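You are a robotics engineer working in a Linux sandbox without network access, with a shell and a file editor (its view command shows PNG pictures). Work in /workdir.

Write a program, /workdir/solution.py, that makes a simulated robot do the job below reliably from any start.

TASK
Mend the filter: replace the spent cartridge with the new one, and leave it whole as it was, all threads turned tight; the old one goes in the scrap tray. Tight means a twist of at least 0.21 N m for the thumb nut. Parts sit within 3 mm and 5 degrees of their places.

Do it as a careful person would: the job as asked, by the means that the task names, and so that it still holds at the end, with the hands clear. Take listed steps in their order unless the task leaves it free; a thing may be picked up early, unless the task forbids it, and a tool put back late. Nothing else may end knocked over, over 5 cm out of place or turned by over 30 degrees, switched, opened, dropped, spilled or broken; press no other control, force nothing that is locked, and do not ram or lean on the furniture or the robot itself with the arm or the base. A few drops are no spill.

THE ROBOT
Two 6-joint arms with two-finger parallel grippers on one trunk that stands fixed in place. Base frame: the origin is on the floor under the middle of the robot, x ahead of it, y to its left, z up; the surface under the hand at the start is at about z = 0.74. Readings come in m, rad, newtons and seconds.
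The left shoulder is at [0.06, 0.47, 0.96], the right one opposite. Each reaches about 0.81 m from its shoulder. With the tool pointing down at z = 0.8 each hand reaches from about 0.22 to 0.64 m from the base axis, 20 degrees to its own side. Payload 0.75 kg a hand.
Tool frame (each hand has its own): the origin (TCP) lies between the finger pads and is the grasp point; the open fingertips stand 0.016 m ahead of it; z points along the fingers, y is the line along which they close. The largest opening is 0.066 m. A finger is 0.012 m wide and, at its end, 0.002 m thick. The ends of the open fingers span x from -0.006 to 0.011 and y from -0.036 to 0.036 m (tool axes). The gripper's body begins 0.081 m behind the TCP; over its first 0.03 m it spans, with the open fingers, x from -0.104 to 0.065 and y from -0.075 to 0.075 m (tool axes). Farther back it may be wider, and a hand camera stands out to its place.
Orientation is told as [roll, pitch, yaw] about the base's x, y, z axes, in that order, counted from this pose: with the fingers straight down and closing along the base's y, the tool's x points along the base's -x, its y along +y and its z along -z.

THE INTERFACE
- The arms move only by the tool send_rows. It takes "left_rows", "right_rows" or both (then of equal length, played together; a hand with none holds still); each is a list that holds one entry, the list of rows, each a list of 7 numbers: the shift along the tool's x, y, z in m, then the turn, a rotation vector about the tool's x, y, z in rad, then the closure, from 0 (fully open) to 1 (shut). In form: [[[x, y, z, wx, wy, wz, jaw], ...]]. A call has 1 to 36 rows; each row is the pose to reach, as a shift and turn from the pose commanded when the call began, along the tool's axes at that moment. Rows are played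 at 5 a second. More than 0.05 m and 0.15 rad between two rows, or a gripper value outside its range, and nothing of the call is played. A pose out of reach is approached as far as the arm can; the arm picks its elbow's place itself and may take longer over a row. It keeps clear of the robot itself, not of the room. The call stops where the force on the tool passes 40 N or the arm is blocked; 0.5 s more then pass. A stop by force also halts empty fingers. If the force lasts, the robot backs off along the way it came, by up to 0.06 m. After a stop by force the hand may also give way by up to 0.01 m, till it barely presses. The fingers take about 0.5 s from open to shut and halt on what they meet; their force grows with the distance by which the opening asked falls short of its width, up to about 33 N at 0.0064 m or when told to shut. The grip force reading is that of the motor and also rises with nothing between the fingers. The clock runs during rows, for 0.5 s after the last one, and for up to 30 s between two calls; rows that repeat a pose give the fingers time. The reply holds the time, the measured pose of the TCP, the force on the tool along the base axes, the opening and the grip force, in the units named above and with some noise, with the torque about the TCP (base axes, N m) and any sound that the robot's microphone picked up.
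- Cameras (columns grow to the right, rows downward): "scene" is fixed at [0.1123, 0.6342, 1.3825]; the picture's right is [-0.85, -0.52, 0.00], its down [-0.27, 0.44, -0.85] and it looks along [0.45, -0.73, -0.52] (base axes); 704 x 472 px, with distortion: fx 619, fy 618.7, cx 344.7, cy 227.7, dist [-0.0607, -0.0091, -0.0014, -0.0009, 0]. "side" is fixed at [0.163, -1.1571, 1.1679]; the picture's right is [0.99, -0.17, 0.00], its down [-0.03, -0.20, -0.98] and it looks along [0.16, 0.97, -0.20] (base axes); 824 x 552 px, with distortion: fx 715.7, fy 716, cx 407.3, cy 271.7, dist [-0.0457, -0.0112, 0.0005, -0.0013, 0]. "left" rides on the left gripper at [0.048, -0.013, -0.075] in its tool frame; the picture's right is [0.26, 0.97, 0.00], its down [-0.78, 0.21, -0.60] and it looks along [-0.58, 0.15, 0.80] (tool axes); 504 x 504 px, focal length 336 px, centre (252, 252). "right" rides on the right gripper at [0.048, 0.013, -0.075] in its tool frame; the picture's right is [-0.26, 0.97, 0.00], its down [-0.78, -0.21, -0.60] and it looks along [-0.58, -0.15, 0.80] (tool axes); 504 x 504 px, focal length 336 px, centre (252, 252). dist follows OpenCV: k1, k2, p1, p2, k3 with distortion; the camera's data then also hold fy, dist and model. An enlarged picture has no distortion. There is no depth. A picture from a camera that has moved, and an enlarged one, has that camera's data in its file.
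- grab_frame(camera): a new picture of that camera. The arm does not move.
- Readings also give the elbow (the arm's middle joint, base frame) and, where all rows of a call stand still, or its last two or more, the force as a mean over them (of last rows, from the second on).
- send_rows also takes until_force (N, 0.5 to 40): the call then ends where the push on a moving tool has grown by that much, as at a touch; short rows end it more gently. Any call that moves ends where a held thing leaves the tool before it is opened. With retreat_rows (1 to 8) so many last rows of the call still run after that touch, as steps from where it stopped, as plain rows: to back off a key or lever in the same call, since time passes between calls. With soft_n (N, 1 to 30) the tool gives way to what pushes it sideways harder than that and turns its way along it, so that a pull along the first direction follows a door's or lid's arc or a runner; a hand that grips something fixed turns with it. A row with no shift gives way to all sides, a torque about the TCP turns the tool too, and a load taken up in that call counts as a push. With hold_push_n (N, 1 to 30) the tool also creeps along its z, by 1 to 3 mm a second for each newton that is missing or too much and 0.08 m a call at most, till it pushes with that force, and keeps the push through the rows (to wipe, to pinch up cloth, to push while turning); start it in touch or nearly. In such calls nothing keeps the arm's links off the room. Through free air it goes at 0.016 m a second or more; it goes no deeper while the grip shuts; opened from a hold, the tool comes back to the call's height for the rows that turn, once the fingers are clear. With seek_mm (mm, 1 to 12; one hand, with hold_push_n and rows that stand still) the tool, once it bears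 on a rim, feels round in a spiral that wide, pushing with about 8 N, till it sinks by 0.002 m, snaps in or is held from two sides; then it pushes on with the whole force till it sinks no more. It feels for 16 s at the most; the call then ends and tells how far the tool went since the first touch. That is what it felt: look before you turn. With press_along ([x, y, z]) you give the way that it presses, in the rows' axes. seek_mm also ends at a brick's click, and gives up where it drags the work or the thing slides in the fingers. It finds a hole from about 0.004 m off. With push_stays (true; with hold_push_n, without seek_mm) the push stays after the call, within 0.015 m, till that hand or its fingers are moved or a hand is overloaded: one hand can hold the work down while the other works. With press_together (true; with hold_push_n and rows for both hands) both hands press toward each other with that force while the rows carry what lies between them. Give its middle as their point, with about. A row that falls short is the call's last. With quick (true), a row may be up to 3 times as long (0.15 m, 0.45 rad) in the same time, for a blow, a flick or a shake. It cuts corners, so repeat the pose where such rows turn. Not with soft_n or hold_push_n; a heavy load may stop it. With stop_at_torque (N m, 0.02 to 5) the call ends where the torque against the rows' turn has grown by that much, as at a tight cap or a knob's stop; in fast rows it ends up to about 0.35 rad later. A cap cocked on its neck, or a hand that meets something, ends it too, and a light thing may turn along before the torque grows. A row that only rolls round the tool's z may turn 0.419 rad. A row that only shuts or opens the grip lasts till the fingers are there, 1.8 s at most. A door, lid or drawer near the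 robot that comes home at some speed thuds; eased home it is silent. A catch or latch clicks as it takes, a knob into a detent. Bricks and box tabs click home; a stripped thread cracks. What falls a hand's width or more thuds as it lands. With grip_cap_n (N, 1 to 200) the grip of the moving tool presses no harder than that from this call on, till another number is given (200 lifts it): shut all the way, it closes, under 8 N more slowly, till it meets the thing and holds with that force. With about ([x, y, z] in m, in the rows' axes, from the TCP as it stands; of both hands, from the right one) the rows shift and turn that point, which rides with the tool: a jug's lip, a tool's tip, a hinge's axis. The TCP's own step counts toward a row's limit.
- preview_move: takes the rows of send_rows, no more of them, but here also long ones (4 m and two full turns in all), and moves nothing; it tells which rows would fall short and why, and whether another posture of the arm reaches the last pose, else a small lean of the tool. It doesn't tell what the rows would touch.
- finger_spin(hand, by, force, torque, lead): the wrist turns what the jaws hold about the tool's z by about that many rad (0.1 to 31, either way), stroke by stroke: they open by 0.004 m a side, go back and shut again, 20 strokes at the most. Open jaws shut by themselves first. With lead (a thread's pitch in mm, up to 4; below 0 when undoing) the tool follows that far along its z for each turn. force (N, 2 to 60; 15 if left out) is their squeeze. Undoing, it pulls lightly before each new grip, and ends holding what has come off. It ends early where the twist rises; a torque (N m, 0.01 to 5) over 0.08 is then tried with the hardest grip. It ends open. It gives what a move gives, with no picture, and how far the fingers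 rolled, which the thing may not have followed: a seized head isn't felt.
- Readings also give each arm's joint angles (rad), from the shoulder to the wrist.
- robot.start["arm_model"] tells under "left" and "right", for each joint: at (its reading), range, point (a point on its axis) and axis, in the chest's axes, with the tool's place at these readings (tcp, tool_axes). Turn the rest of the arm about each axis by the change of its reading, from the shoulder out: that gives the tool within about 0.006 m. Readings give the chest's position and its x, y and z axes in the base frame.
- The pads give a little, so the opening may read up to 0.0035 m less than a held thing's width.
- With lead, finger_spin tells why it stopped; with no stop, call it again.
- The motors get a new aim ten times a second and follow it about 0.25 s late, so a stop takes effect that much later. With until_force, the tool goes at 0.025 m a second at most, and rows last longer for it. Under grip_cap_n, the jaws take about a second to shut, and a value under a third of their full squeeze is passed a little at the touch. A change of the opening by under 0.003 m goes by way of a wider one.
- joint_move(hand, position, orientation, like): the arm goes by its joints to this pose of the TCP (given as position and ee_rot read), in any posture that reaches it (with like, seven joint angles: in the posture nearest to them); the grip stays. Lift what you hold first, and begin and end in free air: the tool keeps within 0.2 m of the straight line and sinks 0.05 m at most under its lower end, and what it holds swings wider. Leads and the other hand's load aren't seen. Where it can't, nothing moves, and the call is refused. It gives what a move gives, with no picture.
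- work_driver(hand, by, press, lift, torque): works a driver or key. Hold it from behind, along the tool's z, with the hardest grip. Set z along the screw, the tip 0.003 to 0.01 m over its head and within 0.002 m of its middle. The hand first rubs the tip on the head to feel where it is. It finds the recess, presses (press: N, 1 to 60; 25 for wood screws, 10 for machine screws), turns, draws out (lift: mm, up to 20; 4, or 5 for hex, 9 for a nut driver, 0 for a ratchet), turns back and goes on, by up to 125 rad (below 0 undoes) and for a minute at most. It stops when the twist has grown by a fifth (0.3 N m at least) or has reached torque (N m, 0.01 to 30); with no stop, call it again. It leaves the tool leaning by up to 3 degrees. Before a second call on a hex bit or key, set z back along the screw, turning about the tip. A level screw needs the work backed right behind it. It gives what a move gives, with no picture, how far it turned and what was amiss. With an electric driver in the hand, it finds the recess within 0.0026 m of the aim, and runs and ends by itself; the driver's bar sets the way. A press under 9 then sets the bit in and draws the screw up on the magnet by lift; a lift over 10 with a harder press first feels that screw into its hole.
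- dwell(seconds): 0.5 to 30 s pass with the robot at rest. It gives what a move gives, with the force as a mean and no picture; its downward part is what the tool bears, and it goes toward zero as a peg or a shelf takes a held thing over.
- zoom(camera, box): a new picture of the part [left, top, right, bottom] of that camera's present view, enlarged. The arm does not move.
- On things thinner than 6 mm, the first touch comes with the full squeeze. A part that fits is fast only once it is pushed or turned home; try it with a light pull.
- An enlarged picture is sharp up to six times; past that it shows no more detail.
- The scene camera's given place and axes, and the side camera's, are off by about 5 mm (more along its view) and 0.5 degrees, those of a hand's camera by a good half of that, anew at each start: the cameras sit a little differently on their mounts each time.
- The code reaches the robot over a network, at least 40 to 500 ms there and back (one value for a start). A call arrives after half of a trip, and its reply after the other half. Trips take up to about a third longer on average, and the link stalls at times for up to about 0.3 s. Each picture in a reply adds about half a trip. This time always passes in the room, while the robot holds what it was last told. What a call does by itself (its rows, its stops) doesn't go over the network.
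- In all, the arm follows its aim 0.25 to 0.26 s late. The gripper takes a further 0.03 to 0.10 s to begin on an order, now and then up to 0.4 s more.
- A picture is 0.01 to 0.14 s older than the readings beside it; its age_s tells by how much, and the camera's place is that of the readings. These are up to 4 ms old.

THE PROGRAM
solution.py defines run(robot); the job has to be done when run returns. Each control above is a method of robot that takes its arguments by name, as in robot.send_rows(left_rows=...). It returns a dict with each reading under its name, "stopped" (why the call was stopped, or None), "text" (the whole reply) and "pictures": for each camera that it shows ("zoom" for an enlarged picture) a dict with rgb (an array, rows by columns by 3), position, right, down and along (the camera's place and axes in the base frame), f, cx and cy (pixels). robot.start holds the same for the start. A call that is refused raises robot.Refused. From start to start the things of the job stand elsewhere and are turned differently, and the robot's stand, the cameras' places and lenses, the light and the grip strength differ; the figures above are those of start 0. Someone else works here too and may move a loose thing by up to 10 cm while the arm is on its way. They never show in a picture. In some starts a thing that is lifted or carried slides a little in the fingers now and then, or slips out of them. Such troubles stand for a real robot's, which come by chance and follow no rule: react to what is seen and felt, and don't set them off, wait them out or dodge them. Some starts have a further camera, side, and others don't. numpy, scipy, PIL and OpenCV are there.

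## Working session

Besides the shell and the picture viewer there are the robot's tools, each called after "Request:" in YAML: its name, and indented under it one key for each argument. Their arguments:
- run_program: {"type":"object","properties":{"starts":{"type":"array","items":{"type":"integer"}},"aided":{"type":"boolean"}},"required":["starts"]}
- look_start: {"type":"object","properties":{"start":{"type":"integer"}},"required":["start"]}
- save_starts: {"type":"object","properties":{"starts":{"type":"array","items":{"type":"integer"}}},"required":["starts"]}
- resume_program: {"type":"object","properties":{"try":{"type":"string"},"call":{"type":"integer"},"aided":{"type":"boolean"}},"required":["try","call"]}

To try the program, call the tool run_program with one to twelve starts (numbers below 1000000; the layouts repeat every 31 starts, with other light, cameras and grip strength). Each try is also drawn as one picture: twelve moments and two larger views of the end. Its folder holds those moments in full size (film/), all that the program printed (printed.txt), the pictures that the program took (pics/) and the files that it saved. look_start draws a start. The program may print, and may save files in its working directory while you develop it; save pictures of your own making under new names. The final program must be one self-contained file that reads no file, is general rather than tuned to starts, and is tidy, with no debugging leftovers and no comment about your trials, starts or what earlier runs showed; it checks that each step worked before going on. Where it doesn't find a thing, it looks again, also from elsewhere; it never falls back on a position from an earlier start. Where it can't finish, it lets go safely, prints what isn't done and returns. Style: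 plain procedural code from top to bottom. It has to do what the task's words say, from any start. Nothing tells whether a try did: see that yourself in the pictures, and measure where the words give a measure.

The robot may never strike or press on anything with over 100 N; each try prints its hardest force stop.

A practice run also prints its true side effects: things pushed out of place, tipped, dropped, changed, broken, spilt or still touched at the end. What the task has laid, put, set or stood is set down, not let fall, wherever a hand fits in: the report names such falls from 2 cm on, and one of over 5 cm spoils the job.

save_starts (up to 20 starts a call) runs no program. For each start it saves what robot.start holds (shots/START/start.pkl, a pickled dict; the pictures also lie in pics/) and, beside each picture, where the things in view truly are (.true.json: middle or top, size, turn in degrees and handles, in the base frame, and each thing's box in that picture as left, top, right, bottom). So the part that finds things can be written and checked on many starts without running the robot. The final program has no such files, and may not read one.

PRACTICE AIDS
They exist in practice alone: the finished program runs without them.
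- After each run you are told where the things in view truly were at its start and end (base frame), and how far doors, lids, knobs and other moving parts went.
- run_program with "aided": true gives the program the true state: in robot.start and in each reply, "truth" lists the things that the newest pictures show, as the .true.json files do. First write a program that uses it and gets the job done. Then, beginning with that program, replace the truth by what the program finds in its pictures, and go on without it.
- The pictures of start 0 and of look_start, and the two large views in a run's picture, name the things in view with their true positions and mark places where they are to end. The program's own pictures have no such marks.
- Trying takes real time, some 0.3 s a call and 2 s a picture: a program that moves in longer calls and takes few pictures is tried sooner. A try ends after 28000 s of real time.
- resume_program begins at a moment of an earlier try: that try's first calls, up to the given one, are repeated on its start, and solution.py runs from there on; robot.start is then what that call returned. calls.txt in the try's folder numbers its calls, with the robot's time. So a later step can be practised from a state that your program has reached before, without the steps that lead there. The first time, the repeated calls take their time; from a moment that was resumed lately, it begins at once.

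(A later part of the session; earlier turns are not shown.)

```bash
cd /workdir && export OPENBLAS_NUM_THREADS=1 && cat > mv.py <<'E'
from lib import *
run=sys.argv[1]; t0=float(sys.argv[2]); t1=float(sys.argv[3])
for e in pickle.load(open(f'runs/{run}/log.pkl','rb')):
    if e.get('kind')=='move' and t0<=e['t']<=t1: print(e['t'],e['hand'][0],'q',np.round(e['q'],3),'q-aim',np.round((e['q']-e['aim'])*1e3),'w',np.round(e['w'],2),'%.4f'%e['width'],e['stopped'] or '')
E
python3 mv.py 012_start18 36 70; echo; python3 mv.py 012_start4 36 56; echo; python3 mv.py 012_start0 45 75;  echo; python3 mv.py 012_start1 45 60; echo; python3 mv.py 012_start8 40 115
```

```text
37.4 r q [0.88  0.588 1.246 0.005 1.3   0.098] q-aim [-3. 19.  9. -1.  4. -5.] w [-1.6  -2.7  -1.5   0.08 -0.04  0.  ] 0.0658 
39.0 r q [0.882 0.588 1.245 0.007 1.291 0.103] q-aim [-1. 19.  8.  1. -5. -0.] w [ 1.2   1.5   0.2   0.12 -0.05 -0.01] 0.0658 
40.9 r q [0.882 0.583 1.255 0.007 1.289 0.098] q-aim [-0. 19. 13.  0. -3. -5.] w [ 1.5   0.6   0.3  -0.11  0.04 -0.01] 0.0658 
42.6 r q [0.882 0.583 1.251 0.007 1.286 0.103] q-aim [-0. 18.  9.  0. -6.  0.] w [ 1.7   1.9  -0.8  -0.02 -0.06 -0.01] 0.0658 
46.4 r q [0.882 0.585 1.246 0.009 1.297 2.9  ] q-aim [ -0.  30.  24.   2. -24.  -4.] w [  1.7    3.3  -18.9    0.19  -0.37  -0.05] 0.0288 
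50.1 r q [ 0.885  0.59   1.233  0.003  1.312 -2.489] q-aim [ 2. 35. 11. -3. -9.  6.] w [  0.88   1.62 -11.64  -0.1   -0.21  -0.03] 0.0287 
53.1 r q [ 0.883  0.59   1.243  0.003  1.293 -2.293] q-aim [  0.  35.  21.  -3. -28.  -3.] w [  5.2    5.5  -19.1    0.22  -0.21   0.06] 0.0296 
54.3 r q [ 0.884  0.59   1.237  0.005  1.304 -3.001] q-aim [    1.    35.    16.    -1.   -18. -1594.] w [  3.2    4.4  -15.6    0.22  -0.11  -0.18] 0.0286 
57.5 r q [ 0.884  0.59   1.241  0.002  1.301 -1.768] q-aim [    2.    34.    20.    -5.   -22. -1655.] w [  4.7    5.4  -16.7    0.21  -0.22  -0.03] 0.0303 
58.9 r q [ 0.886  0.59   1.239  0.     1.302 -3.   ] q-aim [   4.   34.   18.   -7.  -21. 2513.] w [  5.3    5.8  -17.2    0.12  -0.05  -0.16] 0.0305 
60.3 r q [ 0.892  0.59   1.243 -0.001  1.286 -3.   ] q-aim [  10.   35.   22.   -7.  -35. -957.] w [ 1.7   2.8   0.4   0.01  0.08 -0.15] 0.0464 

38.1 l q [0.747 0.972 0.538 0.023 1.627 0.024] q-aim [-1. 18. 12. -3. -3.  4.] w [-3.9   3.   -0.9  -0.02 -0.1   0.  ] 0.0660 
39.9 l q [0.747 0.975 0.525 0.03  1.639 0.021] q-aim [-1. 17.  9.  2.  2.  2.] w [-3.7   4.3  -0.5  -0.04 -0.1  -0.04] 0.0660 
43.6 l q [ 0.748  0.988  0.513  0.026  1.646 -2.698] q-aim [  1.  18.  57.  -2. -38.   1.] w [ -1.2    2.5  -16.4   -0.31  -0.2   -0.04] 0.0293 
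47.4 l q [0.745 1.004 0.475 0.031 1.672 2.694] q-aim [ -2.  34.  21.   3. -12.  -7.] w [ 5.75 -4.33 -2.1  -0.21  0.18 -0.04] 0.0286 
49.7 l q [0.745 0.97  0.541 0.031 1.627 2.693] q-aim [ -0.  59.  26.  -1. -23.  -1.] w [ 17.9  -16.3   -1.9    0.12   0.18  -0.03] 0.0286 
51.7 l q [0.745 0.97  0.539 0.033 1.63  0.014] q-aim [ -0.  57.  28.   2. -24.  13.] w [  9.    -9.   -21.7   -0.21  -0.06   0.02] 0.0286 
53.2 l q [0.746 0.846 0.773 0.033 1.484 0.019] q-aim [-0. 21.  7. -0.  0. -0.] w [-8.5   7.4  -3.1  -0.16 -0.3  -0.02] 0.0274 stopped in row 4 (left hand): the force on the tool passed its limit at 40 N (the readings are from after the stop); the commanded pose is now the measured one
55.0 l q [0.721 0.677 1.157 0.03  1.236 0.03 ] q-aim [-0. 19.  7. -0.  0. -0.] w [-3.4   3.6  -0.5  -0.03 -0.15 -0.05] 0.0000 stopped in row 6 (left hand): the held thing left the tool; the commanded pose is now the measured one

45.3 l q [0.867 0.935 0.536 0.009 1.618 0.012] q-aim [-0. 24. 21. -0. -9.  2.] w [ 0.7  -1.4  -0.9  -0.1  -0.06  0.02] 0.0658 
47.0 l q [0.868 0.934 0.55  0.009 1.609 0.01 ] q-aim [  0.  23.  35.  -1. -18.  -0.] w [ 7.1  -7.4   0.6   0.02  0.1   0.  ] 0.0658 
49.2 l q [0.878 0.98  0.536 0.007 1.609 0.017] q-aim [ 2. 25.  9. -1.  1.  2.] w [ 4.4  -4.7   1.4   0.05  0.06  0.04] 0.0658 
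51.3 l q [0.878 0.983 0.525 0.004 1.618 0.017] q-aim [ 2. 23.  7. -3. -0.  1.] w [ 4.1  -3.8   0.2   0.09  0.05  0.01] 0.0658 
54.8 l q [ 0.879  0.998  0.508  0.004  1.634 -2.691] q-aim [  3.  23.  56.  -3. -35.   9.] w [ -1.9    1.4  -17.5   -0.07  -0.21   0.09] 0.0288 
58.6 l q [0.876 1.018 0.463 0.008 1.665 2.69 ] q-aim [ -0.  44.  10.   1.  -3. -11.] w [ -0.25   0.31 -12.44   0.14   0.32  -0.04] 0.0283 
63.8 l q [ 0.878  0.997  0.501  0.006  1.637 -2.699] q-aim [  2.  22.  49.  -1. -32.   1.] w [ -2.5    3.4  -14.1   -0.23  -0.08  -0.07] 0.0294 
67.7 l q [0.878 1.001 0.488 0.008 1.644 2.693] q-aim [  1.  27.  36.   1. -24.  -7.] w [  8.93 -10.73  -0.97   0.15  -0.12  -0.05] 0.0288 
70.1 l q [0.877 0.972 0.543 0.009 1.607 2.693] q-aim [ -0.  56.  31.   1. -25.  -0.] w [  9.5  -10.3  -16.6   -0.03  -0.02   0.  ] 0.0287 
72.1 l q [0.877 0.972 0.543 0.009 1.606 0.012] q-aim [ -1.  56.  31.   1. -28.  12.] w [ 11.1  -13.3  -14.5   -0.14   0.09   0.03] 0.0287 
74.2 l q [0.806 0.752 0.922 0.012 1.442 0.021] q-aim [-0. 20.  7. -0.  0. -0.] w [-5.6   3.3  -0.6   0.03 -0.16 -0.02] 0.0000 stopped in row 6 (left hand): the held thing left the tool; the commanded pose is now the measured one

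46.3 r q [ 0.875  0.918  0.64  -0.003  1.559  0.058] q-aim [ 0. 22.  1. -1.  4. -0.] w [ 3.9   3.6   0.2  -0.09  0.01 -0.01] 0.0660 
50.0 r q [ 0.875  0.932  0.62  -0.003  1.578  2.815] q-aim [  0.  33.  22.  -1. -15.  -0.] w [ -1.5    0.3  -13.3    0.11  -0.29  -0.04] 0.0287 
53.8 r q [ 0.876  0.935  0.609 -0.007  1.587 -2.574] q-aim [ 1. 37. 11. -4. -5. 10.] w [ 2.11  3.58 -4.13 -0.23 -0.16 -0.01] 0.0286 
56.1 r q [ 0.877  0.963  0.552 -0.008  1.634 -2.569] q-aim [  1.  61.  23.  -1. -21.   6.] w [  4.8    5.5  -19.3    0.3   -0.1   -0.04] 0.0286 
57.1 r q [ 0.878  0.963  0.552 -0.011  1.633 -3.037] q-aim [   2.   58.   26.   -5.  -24. 2113.] w [  4.6    5.9  -22.1    0.16  -0.28  -0.04] 0.0285 

43.8 l q [ 0.842  0.759  0.949 -0.041  1.419 -2.697] q-aim [  0.  29.  33.   1. -31.   4.] w [  4.    -3.   -19.    -0.32  -0.21  -0.04] 0.0284 
47.5 l q [ 0.842  0.765  0.934 -0.04   1.436  2.69 ] q-aim [  0.  35.  17.   2. -13.  -9.] w [  2.07  -1.93 -11.53  -0.3    0.06  -0.01] 0.0284 
52.7 l q [ 0.843  0.768  0.942 -0.042  1.428 -2.697] q-aim [  1.  38.  25.  -0. -22.   3.] w [  1.    -2.3  -19.8   -0.22  -0.18  -0.07] 0.0296 
56.5 l q [ 0.842  0.77   0.93  -0.04   1.438  2.69 ] q-aim [  0.  40.  13.   2. -12. -10.] w [  5.42  -5.85 -11.    -0.24   0.1   -0.05] 0.0286 
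61.6 l q [ 0.843  0.772  0.937 -0.042  1.433 -2.696] q-aim [  1.  41.  21.  -0. -17.   3.] w [  1.5   -0.1  -13.3   -0.18  -0.1   -0.05] 0.0295 
65.4 l q [ 0.84   0.773  0.929 -0.037  1.445  2.69 ] q-aim [ -2.  42.  12.   4.  -5. -10.] w [  1.22  -1.58 -12.4   -0.07   0.02  -0.01] 0.0287 
71.0 l q [ 0.841  0.77   0.949 -0.039  1.417 -2.698] q-aim [ -1.  40.  33.   3. -32.   2.] w [  4.    -5.6  -23.9   -0.37  -0.19   0.  ] 0.0283 
74.8 l q [ 0.84   0.776  0.935 -0.035  1.432  2.688] q-aim [ -2.  46.  18.   6. -18. -12.] w [  2.38  -2.33 -17.8   -0.25  -0.01  -0.05] 0.0281 
80.5 l q [ 0.841  0.775  0.937 -0.04   1.429 -2.702] q-aim [ -1.  45.  21.   2. -20.  -2.] w [  2.3   -2.5  -20.8   -0.29  -0.12  -0.04] 0.0291 
84.2 l q [ 0.841  0.774  0.937 -0.037  1.429  2.693] q-aim [ -1.  44.  20.   4. -20.  -7.] w [  8.04  -8.33 -14.84  -0.28   0.29  -0.06] 0.0290 
89.4 l q [ 0.842  0.766  0.949 -0.041  1.42  -2.696] q-aim [  0.  36.  32.   1. -29.   4.] w [  1.9   -1.3  -19.8   -0.4   -0.28  -0.01] 0.0293 
93.2 l q [ 0.841  0.774  0.933 -0.038  1.437  2.688] q-aim [ -1.  43.  16.   3. -13. -12.] w [  3.92  -3.1  -12.37  -0.21   0.    -0.06] 0.0293 
98.9 l q [ 0.843  0.775  0.935 -0.043  1.434 -2.697] q-aim [  1.  44.  19.  -1. -16.   3.] w [  2.4   -1.3  -18.1   -0.26  -0.1    0.01] 0.0292 
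102.7 l q [ 0.841  0.768  0.929 -0.038  1.443  2.697] q-aim [-1. 37. 13.  3. -6. -3.] w [ 1.83 -1.64 -2.74 -0.1  -0.1  -0.02] 0.0294 
105.0 l q [ 0.841  0.763  0.847 -0.037  1.532  2.697] q-aim [-0. 27. -4.  1.  5. -1.] w [ 3.5  -4.2   0.1   0.09  0.08  0.04] 0.0294 
107.0 l q [ 0.84   0.762  0.859 -0.038  1.527  0.007] q-aim [-1. 24. 12.  1. -3.  7.] w [ 3.1  -2.7  -0.1  -0.07  0.01 -0.05] 0.0294 
110.5 l q [ 0.524  0.461  1.368 -0.038  1.321 -0.007] q-aim [-2. 16.  8.  1.  1. -1.] w [-0.6   0.9  -0.9   0.05 -0.01  0.  ] 0.0294 
113.6 l q [ 0.532  0.67   1.56  -0.049  0.882  0.007] q-aim [ 2. 22.  4. -1. -3.  6.] w [ 0.8  -1.6  -0.3   0.05  0.12  0.  ] 0.0294 
```

```bash
cd /workdir && cat mk.sh && wc -l src/*.py && cat src/a_head.py src/y_ck.py src/z_dbg.py src/b_arm.py
```

```text
#!/bin/bash
cd /workdir; cat src/a_head.py src/y_ck.py src/z_dbg.py src/b_arm.py src/c_see.py src/d_shapes.py src/e_look.py src/f_hand.py src/g_job.py "$@" > solution.py; python3 -m py_compile solution.py
   84 src/a_head.py
  218 src/b_arm.py
  204 src/c_see.py
  128 src/d_shapes.py
  183 src/e_look.py
  265 src/f_hand.py
   95 src/g_job.py
   15 src/y_ck.py
   21 src/z_dbg.py
 1213 total
"""Replace the cartridge of the water filter.

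The nut and the bell are taken off and stood on the table, the spent cartridge is set in the
scrap tray, and the new cartridge, the bell and the nut go on in that order. The arms' readings
are corrected by fitting the outline of the filter in the hand cameras, and while one hand
lowers a part the other one watches it. Lengths are in metres, angles in radians.
"""
import cv2
import numpy as np
from scipy.spatial.transform import Rotation
import pickle  #D

HANDS = ('left', 'right')
OTHER = {'left': 'right', 'right': 'left'}
TABLE = 0.74
UP = np.array([0.0, 0.0, 1.0])
DOWN = np.diag([-1.0, 1.0, -1.0])
NAMES = {'base': 'filter', 'nut': 'thumb nut', 'bell': 'filter bell', 'spent': 'spent cartridge',
         'new': 'new cartridge', 'tray': 'scrap tray'}


class Unfinished(Exception):
    """The job cannot be carried further."""


class Slipped(Exception):
    """A part has left the fingers."""


# ---------------------------------------------------------------- poses

def turn(vector):
    return Rotation.from_rotvec(vector).as_matrix()


def turn_vector(matrix):
    return Rotation.from_matrix(matrix).as_rotvec()


def pose(position, rotation=np.eye(3)):
    T = np.eye(4)
    T[:3, :3], T[:3, 3] = rotation, position
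    return T


def inverse(T):
    return pose(-T[:3, :3].T @ T[:3, 3], T[:3, :3].T)


def apply(T, points):
    return points @ T[:3, :3].T + T[:3, 3]


def nudge(x):
    return pose(x[:3], turn(x[3:]))


def between(A, B):
    """The shift and turn that lead from pose A to pose B, in A's axes."""
    D = inverse(A) @ B
    return np.r_[D[:3, 3], turn_vector(D[:3, :3])]


def shifted(T, shift):
    return pose(T[:3, 3] + shift, T[:3, :3])


def at_height(T, z):
    return shifted(T, UP * (z - T[2, 3]))


def lean(T):
    return np.arccos(np.clip(T[2, 2], -1, 1))


def gap(a, b):
    return np.hypot(a[0] - b[0], a[1] - b[1])


def nearest_rotation(columns):
    U, _, V = np.linalg.svd(np.array(columns).T)
    return U @ V


import os  #D
class Counter:  #D
    def __init__(self, robot): self.robot, self.calls, self.start, self.Refused = robot, 0, robot.start, robot.Refused  #D
    def __getattr__(self, name):  #D
        def call(**k):  #D
            self.calls += 1  #D
            return getattr(self.robot, name)(**k)  #D
        return call  #D
def mark(S, name):  #D
    print('== mark', name, 'call', S['robot'].calls, 't', S['reply']['time'])  #D
    pickle.dump(({k: v for k, v in S.items() if k not in ('robot', 'reply')}, S['robot'].calls), open('ck_%s.pkl' % name, 'wb'))  #D
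def restore(robot, folder, name):  #D
    S, calls = pickle.load(open('/workdir/runs/%s/ck_%s.pkl' % (folder, name), 'rb'))  #D
    S['robot'] = robot; robot.calls = calls; S['reply'] = robot.start  #D
    return S  #D
LOG = []  #D
def show(S, picture, name):  #D
    im = picture['rgb'][:, :, ::-1].copy()  #D
    im = cv2.resize(im, None, fx=1.5, fy=1.5, interpolation=cv2.INTER_CUBIC)  #D
    for k, uv in enumerate(picture.get('marks', [])):  #D
        for u, v in uv: cv2.circle(im, (int(((u + .5) * 1.5 - .5) * 16), int(((v + .5) * 1.5 - .5) * 16)), 14, [(0, 255, 255), (255, 0, 255), (0, 0, 255)][k % 3], -1, cv2.LINE_AA, 4)  #D
    S['n'] = S.get('n', 0) + 1  #D
    cv2.putText(im, '%d %s' % (S['n'], name), (5, 20), 0, 0.7, (0, 0, 255), 2)  #D
    cv2.imwrite('d%03d.jpg' % S['n'], im)  #D
    LOG.append(dict(kind='pic', n=S['n'], name=name, pic={k: (cv2.imencode('.png', v)[1] if k in ('rgb', 'masked') else v) for k, v in picture.items() if k not in ('image', 'marks')}, things={k: v.copy() for k, v in S['at'].items()}))  #D
def truth(S, name):  #D
    for t in S['reply'].get('truth', []):  #D
        if t['name'] == name: return t['centre'], 'yaw', t['yaw'], 'tilt', t['tilt']  #D
def mm(x): return np.round(np.array(x) * 1000, 1).tolist()  #D
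def tell(S, name):  #D
    t = truth(S, NAMES[name])  #D
    if t and 'base' in S['at']:  #D
        S['true base'] = S.get('true base', [x['centre'] for x in S['robot'].start.get('truth', []) if x['name'] == 'filter bell'][:1] or [[0, 0]])  #D
        mine = apply(S['at'][name], UP * SHAPES[name]['height'] / 2) - S['at']['base'][:3, 3]  #D
        true = np.array(t[0]) - np.r_[S['true base'][0][:2], TABLE]  #D
        print('      TRUE', name, mm(true), 'yaw', t[2], 'tilt', t[4], 'mine-true', mm(mine - true), 't', S['reply']['time'], flush=True)  #D
# ---------------------------------------------------------------- arms

JOINTS = [0, 1, 3, 4, 5, 6]
FRICTION = np.array([3.0, 14.0, 7.0, 3.0, 4.0, 3.0]) * 1e-3    # half the dead band of each joint
GIVE = np.array([0.0, 36.0, 24.0, 15.0, 15.0, 0.0]) * 1e-3      # each joint's sag per metre of lever
OPENING = 0.066
REACH = 0.598       # from shoulder to wrist
SAFE_HEIGHT = TABLE + 0.2


def make_arm(start, hand):
    model, chest = start['arm_model'][hand], np.array(start['chest position'])
    axes = np.array(model['axis'])[JOINTS]
    return {'at': np.array(model['at'])[JOINTS], 'range': np.array(model['range'])[JOINTS],
            'points': np.array(model['point'])[JOINTS] + chest,
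            'axes': axes / np.linalg.norm(axes, axis=1, keepdims=True),
            'tool': pose(np.array(model['tcp']) + chest, nearest_rotation(model['tool_axes'])),
            'error': np.zeros(9), 'mount': np.eye(4), 'jaw': 0.0, 'holds': None}


def forward(arm, q):
    """The tool's pose and the Jacobian at joint angles q."""
    T, axes, points = np.eye(4), [], []
    for axis, point, angle in zip(arm['axes'], arm['points'], q - arm['at']):
        axes.append(T[:3, :3] @ axis)
        points.append(apply(T, point))
        R = cv2.Rodrigues(axis * angle)[0]
        T = T @ pose(point - R @ point, R)
    T = T @ arm['tool']
    return T, np.vstack([np.cross(axes, T[:3, 3] - np.array(points)).T, np.array(axes).T])


def miss(goal, T):
    return np.r_[goal[:3, 3] - T[:3, 3], turn_vector(goal[:3, :3] @ T[:3, :3].T)]


def backward(arm, goal, q):
    """Joint angles near q for a pose; the forearm is kept from rolling where the wrist is straight."""
    weight = np.r_[1, 1, 1, 0.1, 0.1, 0.1]
    keep = np.diag([0, 0, 0, 1e-6, 0, 0])
    q = q.copy()
    for _ in range(40):
        T, J = forward(arm, q)
        J = J * weight[:, None]
        step = np.linalg.solve(J.T @ J + keep + 1e-6 * np.eye(6),
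                               J.T @ (miss(goal, T) * weight) - keep @ q)
        q += step * min(1.0, 0.3 / (np.abs(step).max() + 1e-12))
        q[2] = max(q[2], 0.25)
        if np.abs(step).max() < 1e-5:
            break
    return q


def true_pose(arm, q=None, error=None):
    q = arm['q'] if q is None else q
    error = arm['error'] if error is None else error
    return shifted(forward(arm, q + error[:6])[0], error[6:])


def joints_for(arm, goal, q):
    offsets, shift = arm['error'][:6], arm['error'][6:]
    return backward(arm, shifted(goal, -shift), q + offsets) - offsets


def note(S, reply):
    """Keeps the readings of a reply; the joint angles are sharpened with the finer tool pose."""
    for hand in HANDS:
        arm = S[hand]
        q = np.array(reply[hand + '_joint angles'])[JOINTS]
        read = pose(reply[hand + '_position'],
                    Rotation.from_euler('xyz', reply[hand + '_ee_rot']).as_matrix() @ DOWN)
        T, J = forward(arm, q)
        weight = np.r_[4, 4, 4, 1, 1, 1]
        J = J * weight[:, None]
        arm['q'] = q + np.linalg.solve(J.T @ J + np.eye(6), J.T @ (miss(read, T) * weight))
        arm['read'] = read
        arm['width'] = reply[hand + '_gripper_width']
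        arm['wrench'] = np.r_[reply.get(hand + '_mean force', reply[hand + '_force']),
                              reply[hand + '_torque']]
        if arm['holds']:
            S['at'][arm['holds']] = true_pose(arm) @ arm['grip']
    S['reply'] = reply  #D
    return reply


def sag(arm, q):
    return -GIVE * forward(arm, q)[1][2]


def heading(arm, position):
    away = position[..., :2] - arm['points'][1, :2]
    return np.arctan2(away[..., 1], away[..., 0])


def tool_pose(arm, position, tilt):
    """The tool at a position, pointing down and leaning away from its shoulder by tilt."""
    return pose(position, turn(UP * heading(arm, position)) @ turn([0, -tilt, 0]) @ DOWN)


def stretch(arm, T):
    """How far the wrist is from the shoulder with the tool at T."""
    return np.linalg.norm(T[:3, 3] - 0.2 * T[:3, 2] - arm['error'][6:] - arm['points'][1])


def least_tilt(arm, position):
    """The least tilt with which the arm reaches a position with some ease."""
    return next((tilt for tilt in np.arange(0, 1.3, 0.01)
                 if stretch(arm, tool_pose(arm, position, tilt)) < REACH - 0.012), 1.3)


def within_reach(arm, T, pivot):
    """The pose T, leant about a pivot by as little as brings it within reach."""
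    sideways = turn(UP * heading(arm, T[:3, 3]))[:, 1]
    for extra in np.arange(0, 1.0, 0.004):
        leant = pose(pivot, turn(-extra * sideways)) @ pose(-pivot) @ T
        if stretch(arm, leant) < REACH:
            break
    return leant


def swing(S, hand, T):
    """Goes to a pose by the joints. After that the commanded pose is known."""
    arm = S[hand]
    angles = Rotation.from_matrix(T[:3, :3] @ DOWN).as_euler('xyz')
    aim = backward(arm, T, arm['q'])
    note(S, S['robot'].joint_move(hand=hand, position=T[:3, 3].tolist(), orientation=angles.tolist(),
                                  like=np.insert(aim, 2, 0.0).tolist()))
    arm.update(command=T, aim=aim, astray=False)


def send(S, hand, rows, **options):
    """Sends rows and keeps track of the commanded pose. Returns the reason for a stop, or None."""
    arm = S[hand]
    reply = note(S, S['robot'].send_rows(**{hand + '_rows': [np.array(rows).tolist()]}, **options))
    if reply['stopped']:
        print('STOP', reply['stopped'], reply['time'])  #D
        arm.update(command=forward(arm, arm['q'] - sag(arm, arm['q']))[0], astray=True)
    else:
        arm.update(command=arm['command'] @ nudge(np.array(rows[-1][:6])), jaw=rows[-1][6])
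    arm['aim'] = backward(arm, arm['command'], arm['q'])
    LOG.append(dict(kind='move', hand=hand, q=arm['q'], aim=arm['aim'], w=arm['wrench'], t=reply['time'], stopped=reply['stopped'], holds=arm['holds'], width=arm['width'], text=reply['text'] if reply['stopped'] or 'sound' in reply['text'] else ''))  #D
    if 'sound' in reply['text']: print('SOUND', reply.get('sound'), reply['time'])  #D
    return reply['stopped']


def follow(S, hand, path):
    """Takes the joints along a path, leading each by its friction, and leaves them at rest."""
    arm = S[hand]
    path = np.array([arm['q']] + path)
    leads = np.clip(np.diff(path, axis=0) / 4e-4, -1, 1) * FRICTION
    aims = [q - sag(arm, q) + lead for q, lead in zip(path, [leads[0], *leads])]
    poses, last = [], arm['command']
    for q in aims + [aims[-1], aims[-1], aims[-1] - leads[-1]]:
        step = between(last, forward(arm, q)[0])
        count = int(max(np.linalg.norm(step[:3]) / 0.047, np.linalg.norm(step[3:]) / 0.14)) + 1
        poses += [last @ nudge(step * k / count) for k in range(1, count + 1)]
        last = poses[-1]
    for first in range(0, len(poses), 36):
        stopped = send(S, hand, [[*between(arm['command'], T), arm['jaw']] for T in poses[first:first + 36]])
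        if stopped:
            return stopped
    return None


def move(S, hand, *goals, pace=0.03):
    """Moves the true tool in straight lines through the goals, by at most pace a row."""
    arm = S[hand]
    T, q, path = true_pose(arm), arm['q'], []
    for goal in goals:
        step = between(T, goal)
        count = int(max(np.linalg.norm(step[:3]) / pace, np.linalg.norm(step[3:]) / 0.11)) + 1
        for k in range(1, count + 1):
            waypoint = T @ nudge(step * k / count)
            q = joints_for(arm, within_reach(arm, waypoint, waypoint[:3, 3]), q)
            path.append(q)
        T = goal
    return follow(S, hand, path)


def settle(S, hand, goal, within=0.0015, tries=3):
    """Repeats a move until the readings agree with the goal; its height may be twice as far off."""
    for _ in range(tries):
        if np.linalg.norm((goal - true_pose(S[hand]))[:3, 3] * [1, 1, 0.5]) < within:
            break
        move(S, hand, goal, pace=0.012)


def travel(S, hand, goal):
    """Takes an empty hand to a pose by a way that leads over everything on the table."""
    arm = S[hand]
    here = true_pose(arm)
    ways = [at_height(T, SAFE_HEIGHT) for T in (here, goal) if T[2, 3] < SAFE_HEIGHT]
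    if arm['astray']:
        move(S, hand, at_height(here, max(here[2, 3], SAFE_HEIGHT)))
        swing(S, hand, tool_pose(arm, arm['read'][:3, 3] + 0.02 * UP, 0.1 + least_tilt(arm, arm['read'][:3, 3])))
        ways = [at_height(goal, max(goal[2, 3], SAFE_HEIGHT))]
    elif gap(here[:3, 3], goal[:3, 3]) < 0.03:
        ways = []
    move(S, hand, *ways, goal)


def set_jaw(S, hand, jaw):
    send(S, hand, [[0, 0, 0, 0, 0, 0, jaw]] * 3)
    S[hand]['jaw'] = jaw
    return S[hand]['width']


def roll(S, hand, steps, **options):
    """Rows of (rise, roll, jaw), counted from the pose now commanded."""
    up = S[hand]['command'][:3, :3].T @ UP
    return send(S, hand, [[*(up * rise), 0, 0, angle, jaw] for rise, angle, jaw in steps], **options)


def sweep(start, end, step=0.41):
    count = int(abs(end - start) / step) + 1
    return start + (end - start) * np.arange(1, count + 1) / count
```

```bash
cd /workdir && cat src/c_see.py src/d_shapes.py
```

```text
# ---------------------------------------------------------------- outlines in pictures

# What falls across an edge, from the inside of a thing to its outside, as weights on R, G, B.
CHANNELS = {'blue': (-1, 0, 1), 'plate': (1.3, -2.2, 0.9), 'dark': (-0.33, -0.33, -0.33),
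            'any': (0, 0, 0)}


def project(picture, points):
    """Pixels of points given in the camera's frame."""
    depth = np.maximum(points[..., 2], 1e-3)
    x, y = points[..., 0] / depth, points[..., 1] / depth
    if picture.get('dist') is not None:
        k1, k2, p1, p2, k3 = picture['dist']
        s = np.minimum(x * x + y * y, 1.0)
        g = 1 + s * (k1 + s * (k2 + s * k3))
        x, y = (x * g + 2 * p1 * x * y + p2 * (s + 2 * x * x),
                y * g + p1 * (s + 2 * y * y) + 2 * p2 * x * y)
    return np.stack([picture['f'] * x + picture['cx'] - 0.5,
                     picture.get('fy', picture['f']) * y + picture['cy'] - 0.5], -1)


def camera_pose(picture):
    return pose(picture['position'],
                nearest_rotation([picture['right'], picture['down'], picture['along']]))


def prepare(picture):
    """Adds the smoothed image, scaled to a standard brightness, and the camera's pose."""
    image = cv2.GaussianBlur(picture['rgb'].astype(np.float32), (0, 0), 0.8)
    image *= 190 / max(np.percentile(image[::4, ::4, 1], 85), 60)
    return dict(picture, image=image, pose=camera_pose(picture),
                masked=np.zeros(image.shape[:2], np.uint8))


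def outline(edges, eye, spacing):
    """Points of a thing's edges as seen from eye: place, tangent, way out, channel, edge number."""
    parts = []
    for number, (kind, channel, *size) in enumerate(edges):
        if kind == 'line':
            a, b, out = map(np.array, size[:3])
            count = max(3, int(np.linalg.norm(b - a) / spacing))
            points = a + np.outer((np.arange(count) + 0.5) / count, b - a)
            if (eye - a) @ out > 0:
                points = points - UP * size[3]
            along = np.tile((b - a) / np.linalg.norm(b - a), (count, 1))
            out = np.tile(out, (count, 1))
        elif kind == 'sides':
            radius, low, high = size
            if np.hypot(*eye[:2]) < 1.3 * radius:
                continue
            count = max(3, int((high - low) / spacing))
            half = np.arccos(radius / np.hypot(*eye[:2]))
            angle = np.repeat(np.arctan2(eye[1], eye[0]) + np.array([-half, half]), count)
            out = np.c_[np.cos(angle), np.sin(angle), 0 * angle]
            heights = low + (high - low) * (np.arange(count) + 0.5) / count
            points = radius * out + np.outer(np.tile(heights, 2), UP)
            along = np.tile(UP, (2 * count, 1))
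        else:
            radius, height, chamfer = (*size, 0.0)[:3]
            angle = np.linspace(0, 2 * np.pi, max(16, int(2 * np.pi * radius / spacing)), False)
            out = np.c_[np.cos(angle), np.sin(angle), 0 * angle]
            if kind != 'ring':
                out = out[(out @ eye > radius) == (kind == 'near')]
            points, along = radius * out + UP * height, np.cross(UP, out)
            points += chamfer * (UP - out) * (eye[2] - height < radius - out @ eye)[:, None]
        parts.append((points, along, out, np.tile(CHANNELS[channel], (len(points), 1)),
                      np.full(len(points), number)))
    return [np.concatenate(column) for column in zip(*parts)]


def hidden(points, eye, solids):
    """Which points lie behind one of the upright cylinders (radius, low, high)."""
    ray = eye - points
    a = (ray[:, :2] ** 2).sum(1) + 1e-12
    b = (points[:, :2] * ray[:, :2]).sum(1)
    rise = np.where(np.abs(ray[:, 2]) < 1e-9, 1e-9, ray[:, 2])
    result = np.zeros(len(points), bool)
    for radius, low, high in solids:
        root = np.sqrt(np.maximum(b * b - a * ((points[:, :2] ** 2).sum(1) - radius ** 2), 0))
        ends = np.sort([(low - points[:, 2]) / rise, (high - points[:, 2]) / rise], axis=0)
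        enter = np.maximum(np.maximum((-b - root) / a, ends[0]), 0)
        leave = np.minimum(np.minimum((-b + root) / a, ends[1]), 1)
        result |= (leave - enter) * np.linalg.norm(ray, axis=1) > 0.002
    return result


def visible_edges(picture, T, shape, covers, spacing):
    """The edge points in sight of a thing at T: place, pixel, normal in the picture, channel."""
    seen = inverse(picture['pose']) @ T
    eye = inverse(seen)[:3, 3]
    points, along, out, channel, number = outline(shape['edges'], eye, spacing)
    good = (apply(seen, points)[:, 2] > 0.02) & ~hidden(points, eye, shape['solids'])
    for other, solids in covers:
        into = inverse(other) @ T
        good &= ~hidden(apply(into, points), apply(into, eye), solids)
    pixel = project(picture, apply(seen, points))
    along = project(picture, apply(seen, points + 1e-4 * along)) - pixel
    out = project(picture, apply(seen, points + 1e-4 * out)) - pixel
    normal = np.c_[along[:, 1], -along[:, 0]] / (np.linalg.norm(along, axis=1)[:, None] + 1e-12)
    normal[(normal * out).sum(1) < 0] *= -1
    good &= (pixel > 3).all(1) & (pixel < np.array(picture['masked'].shape[::-1]) - 4).all(1)
    good[good] = picture['masked'][pixel[good, 1].astype(int), pixel[good, 0].astype(int)] == 0
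    return points[good], pixel[good], normal[good], channel[good], number[good]


def sample(image, pixels):
    return cv2.remap(image, pixels[..., 0].astype(np.float32), pixels[..., 1].astype(np.float32),
                     cv2.INTER_LINEAR, borderMode=cv2.BORDER_REPLICATE)


def contrast(drop, channel):
    """How well the colour drops (points, places, 3) agree with each point's channel."""
    strength = np.einsum('npc,nc->np', drop, channel)
    free = ~channel.any(1)
    strength[free] = np.linalg.norm(drop[free], axis=2) / 1.7
    return np.maximum(strength, 0)


def profiles(picture, pixel, normal, channel, reach):
    """Edge strength at every half pixel up to reach on both sides of each point."""
    places = np.arange(-reach - 1, reach + 1.01, 0.5)
    colour = sample(picture['image'], pixel[:, None] + normal[:, None] * places[None, :, None])
    return contrast(colour[:, :-4] - colour[:, 4:], channel)


def nearest_peaks(strength, reach, width):
    """For each profile the offset of its most likely edge, and how clear that edge is."""
    places = np.arange(strength.shape[1]) * 0.5 - reach
    peak = np.zeros(strength.shape, bool)
    middle = strength[:, 1:-1]
    peak[:, 1:-1] = (middle >= strength[:, :-2]) & (middle > strength[:, 2:]) & (middle > 4)
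    score = peak * strength / (strength + 25) * np.exp(-0.5 * (places / width) ** 2)
    rows, k = np.arange(len(strength)), np.clip(score.argmax(1), 1, strength.shape[1] - 2)
    a, b, c = strength[rows, k - 1], strength[rows, k], strength[rows, k + 1]
    fine = np.clip(0.5 * (a - c) / np.minimum(a - 2 * b + c, -1e-6), -1, 1)
    return places[k] + 0.5 * fine, peak[rows, k] * b / (b + 10)


def edge_motion(picture, T, points, normal):
    """How far each edge point moves along its normal for each nudge of the thing."""
    seen = inverse(picture['pose']) @ T
    pixel = project(picture, apply(seen, points))
    return np.stack([((project(picture, apply(seen @ nudge(e), points)) - pixel) * normal).sum(1)
                     for e in 1e-5 * np.eye(6)], 1) / 1e-5


def search(picture, T, shape, covers, spread, rng):
    """A rough pose near T, by drawing ever narrower clouds of poses and scoring their edges."""
    points, pixel, normal, channel, _ = visible_edges(picture, T, shape, covers, shape['spacing'] * 2)
    if len(points) < 8:
        return T
    motion = edge_motion(picture, T, points, normal) @ spread
    wander = np.median(np.linalg.norm(motion, axis=1))
    reach = int(np.clip(4 * wander, 8, 90))
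    strength = profiles(picture, pixel, normal, channel, reach)
    strength = (strength / (strength + 20)).astype(np.float32)
    mean, cloud = np.zeros(6), np.eye(6)
    for level in range(7):
        blur = max(0.8, 0.3 * wander * 0.65 ** level)
        soft = cv2.GaussianBlur(strength, (int(blur * 8) | 1, 1), 2 * blur) * np.sqrt(blur)
        draws = rng.multivariate_normal(mean, cloud, 1200)
        draws[0] = mean
        column = np.clip(((draws @ motion.T + reach) * 2 + 0.5).astype(int), 0, soft.shape[1] - 1)
        score = soft[np.arange(len(soft)), column].sum(1) - 0.3 * (draws ** 2).sum(1)
        best = draws[np.argsort(-score)[:30]]
        mean, cloud = best[:10].mean(0), 1.3 * np.cov(best.T) + 1e-5 * np.eye(6)
    return T @ nudge(spread @ mean)


def refine(picture, T, shape, covers, prior, spread):
    """Draws the outline onto the nearest edges. Returns the pose, its match and its points."""
    stiffness = np.linalg.inv(spread @ spread.T)
    for width in (3, 2, 1.5, 1, 1, 1):
        points, pixel, normal, channel, _ = visible_edges(picture, T, shape, covers, shape['spacing'])
        if len(points) < 15:
            return T, 0.0, 0
        reach = int(3 * width) + 1
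        off, weight = nearest_peaks(profiles(picture, pixel, normal, channel, reach), reach, 1.5 * width)
        weight = weight / (1 + (off / (1.3 * width)) ** 2) ** 2
        J = edge_motion(picture, T, points, normal)
        T = T @ nudge(np.linalg.solve(J.T @ (J * weight[:, None]) / 2 + stiffness,
                                      J.T @ (weight * off) / 2 - stiffness @ between(prior, T)))
    return T, weight.mean(), len(points)


def fit(picture, prior, shape, spread, covers=(), tries=3):
    """The pose of a thing expected at prior, with its match (0 to 1) and number of edge points.

    spread is the square root of the prior's covariance, in the thing's own axes.
    """
    rng = np.random.default_rng(0)
    stiffness = np.linalg.inv(spread @ spread.T)
    results = [refine(picture, prior, shape, covers, prior, spread)]
    for _ in range(tries):
        rough = search(picture, prior, shape, covers, spread, rng)
        rough = search(picture, rough, shape, covers, 0.3 * spread, rng)
        results.append(refine(picture, rough, shape, covers, prior, spread))
    merit = [match * count - 0.5 * between(prior, T) @ stiffness @ between(prior, T)
             for T, match, count in results]
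    best = results[int(np.argmax(merit))]
    picture.setdefault('marks', []).append(visible_edges(picture, best[0], shape, covers, shape['spacing'] * 1.5)[1])  #D
    return best


# ---------------------------------------------------------------- the things

def ring(radius, height, count=10):
    angle = np.arange(count) * 2 * np.pi / count
    return np.c_[radius * np.cos(angle), radius * np.sin(angle), np.full(count, height)]


def column(low, high):
    return np.outer(np.linspace(low, high, 5), UP)


def plate_edges():
    edges = []
    for s in (-1, 1):
        edges += [('line', 'plate', (s * 0.052, -0.091, 0.0034), (s * 0.052, 0.091, 0.0034), (s, 0, 0), 0.0034),
                  ('line', 'plate', (-0.052, s * 0.091, 0.0034), (0.052, s * 0.091, 0.0034), (0, s, 0), 0.0034)]
    return edges


# Each thing stands on its origin. Edges are what the outline fit looks for, solids what hides
# other edges, and patches the colours by which the thing is first found on the table.
CARTRIDGE = {
    'edges': [('ring', 'any', 0.023, 0.094), ('near', 'any', 0.023, 0.087), ('ring', 'dark', 0.0086, 0.094),
              ('sides', 'any', 0.023, 0.002, 0.092), ('near', 'any', 0.023, 0.0)],
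    'solids': [(0.023, 0.0, 0.094)], 'spacing': 0.0015, 'radius': 0.023, 'height': 0.094, 'pad': 0.072}
SHAPES = {
    'base': {
        'edges': plate_edges() + [('near', 'blue', 0.037, 0.004), ('sides', 'blue', 0.037, 0.006, 0.036),
                                  ('far', 'blue', 0.037, 0.038)],
        'solids': [(0.037, 0.004, 0.038), (0.004, 0.038, 0.151)], 'spacing': 0.0025, 'radius': 0.037,
        'patches': [('blue', ring(0.023, 0.134)), ('blue', ring(0.035, 0.03)), ('dark', ring(0.008, 0.155)),
                    ('other', ring(0.047, 0.004)), ('table', ring(0.125, 0.0, 16))]},
    'new': dict(CARTRIDGE, patches=[('white', ring(0.016, 0.094)), ('other', column(0.02, 0.07)),
                                    ('table', ring(0.04, 0.0, 16)), ('table', ring(0.034, 0.094, 16))]),
    'spent': dict(CARTRIDGE, patches=[('brown', ring(0.016, 0.094)), ('brown', column(0.02, 0.07))]),
    'bell': {
        'edges': [('near', 'blue', 0.029, 0.097), ('near', 'any', 0.029, 0.102), ('ring', 'any', 0.0048, 0.104),
                  ('far', 'blue', 0.029, 0.102, 0.002), ('sides', 'any', 0.029, 0.01, 0.1)],
        'solids': [(0.029, 0.0, 0.102)], 'spacing': 0.002, 'radius': 0.029, 'height': 0.104, 'pad': 0.086,
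        'patches': [('blue', ring(0.014, 0.104)), ('blue', ring(0.024, 0.104)), ('table', ring(0.04, 0.104, 16))]},
    'nut': {
        'edges': [('far', 'dark', 0.0161, 0.021), ('sides', 'dark', 0.0161, 0.007, 0.021),
                  ('near', 'dark', 0.0161, 0.007), ('ring', 'any', 0.0043, 0.021)],
        'solids': [(0.0161, 0.007, 0.021), (0.008, 0.0, 0.007)], 'spacing': 0.0012, 'radius': 0.016,
        'height': 0.021, 'pad': 0.014,
        'patches': [('dark', ring(0.012, 0.021)), ('dark', ring(0.012, 0.01)), ('table', ring(0.026, 0.014, 16))]},
    'tray': {'solids': [], 'radius': 0.09,
             'patches': [('red', ring(0.025, 0.01)), ('red', ring(0.055, 0.02, 16))]},
}
SEAT = {'spent': 0.030, 'new': 0.030, 'bell': 0.030, 'nut': 0.134}
ROD_TIP = 0.151

# One finger of the open hand in the tool's frame: outer edge, tip, inner edge; and a hull round it.
FINGER = np.array([[12.36, 43.71, -4.0], [8.2, 35.32, 16.03], [7.07, 33.12, 16.3],
                   [-1.49, 32.98, 16.1], [-9.66, 35.21, -7.0]]) * 1e-3
FINGER_HULL = np.array([[9, 35, 17], [8, 32, 17], [-3, 32, 17], [-26, 38, -50], [-26, 80, -50],
                        [24, 62, -45]]) * 1e-3


def finger_shape():
    edges = []
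    for side in (1, -1):
        p = FINGER * [1, side, 1]
        edges += [('line', 'dark', p[0], p[1], (1, 0, 0), 0), ('line', 'dark', p[2], p[3], (0, -side, 1), 0),
                  ('line', 'dark', p[3], p[4], (-1, -side, 0), 0)]
    return {'edges': edges, 'solids': [], 'spacing': 0.0006}


def assembled(parts):
    """The base with parts on it, given as heights by name, as one shape."""
    shape = dict(SHAPES['base'])
    for name, z in parts.items():
        edges = [(kind, channel, radius, size[0] + z, *(h + z * (kind == 'sides') for h in size[1:]))
                 for kind, channel, radius, *size in SHAPES[name]['edges'] if radius > 0.01]
        shape['edges'] = shape['edges'] + (edges if name != 'spent' or 'bell' not in parts else [])
        shape['solids'] = shape['solids'] + [(r, low + z, high + z) for r, low, high in SHAPES[name]['solids']]
    if not parts:
        shape['edges'] = shape['edges'] + [('sides', 'any', 0.004, 0.046, 0.149)]
    return shape


# ---------------------------------------------------------------- finding things on the table

GRID_STEP = 0.005
GRID = np.stack(np.meshgrid(np.arange(0.12, 0.76, GRID_STEP), np.arange(-0.6, 0.6, GRID_STEP), [TABLE],
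                            indexing='ij'), -1)[:, :, 0]


def colour_maps(picture):
    """For each colour of the job how much each pixel looks like it, from 0 to 1."""
    def above(value, limit, soft):
        return np.clip(0.5 + (value - limit) / soft, 0, 1)

    R, G, B = picture['image'].transpose(2, 0, 1)
    total = R + G + B + 30
    table = above((2 * G - R - B) / total, 0.04, 0.03) * above(total, 200, 80)
    return {'table': table, 'other': 1 - table, 'dark': above(-total, -230, 100),
            'white': (1 - table) * above(total, 520, 120), 'blue': above((B - R) / total, 0.15, 0.1),
            'red': above((R - G) / total, 0.25, 0.1),
            'brown': above((R - B) / total, 0.12, 0.06) * above((G - B) / total, 0.05, 0.04)}


def on_grid(picture, colours, offset, unseen):
    """The colour map's value at each table cell shifted by offset."""
    seen = apply(inverse(picture['pose']), GRID + offset)
    pixel = project(picture, seen).astype(np.float32)
    pixel[(seen[..., 2] < 0.03) | (np.hypot(seen[..., 0], seen[..., 1]) > 1.2 * seen[..., 2])] = -10
    colours = np.where(picture['masked'] > 0, unseen, colours).astype(np.float32)
    return cv2.remap(colours, pixel[..., 0], pixel[..., 1], cv2.INTER_LINEAR,
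                     borderMode=cv2.BORDER_CONSTANT, borderValue=unseen)


def candidates(picture, name, allowed=True, count=3):
    """The places on the table whose colours best suit a thing, each with its score."""
    maps = colour_maps(picture)
    shares = [np.mean([on_grid(picture, maps[colour], point, 0.3) for point in points], 0)
              for colour, points in SHAPES[name]['patches']]
    score = np.prod(shares, 0) ** (1 / len(shares)) * allowed
    places = []
    for _ in range(count):
        best = np.unravel_index(score.argmax(), score.shape)
        near = np.linalg.norm(GRID - GRID[best], axis=2) < max(SHAPES[name]['radius'], 0.03)
        if score[best] > 0.5:
            places.append((GRID[near & (score > score[best] - 0.02)].mean(0), score[best]))
        score = score * ~near
    return places
```

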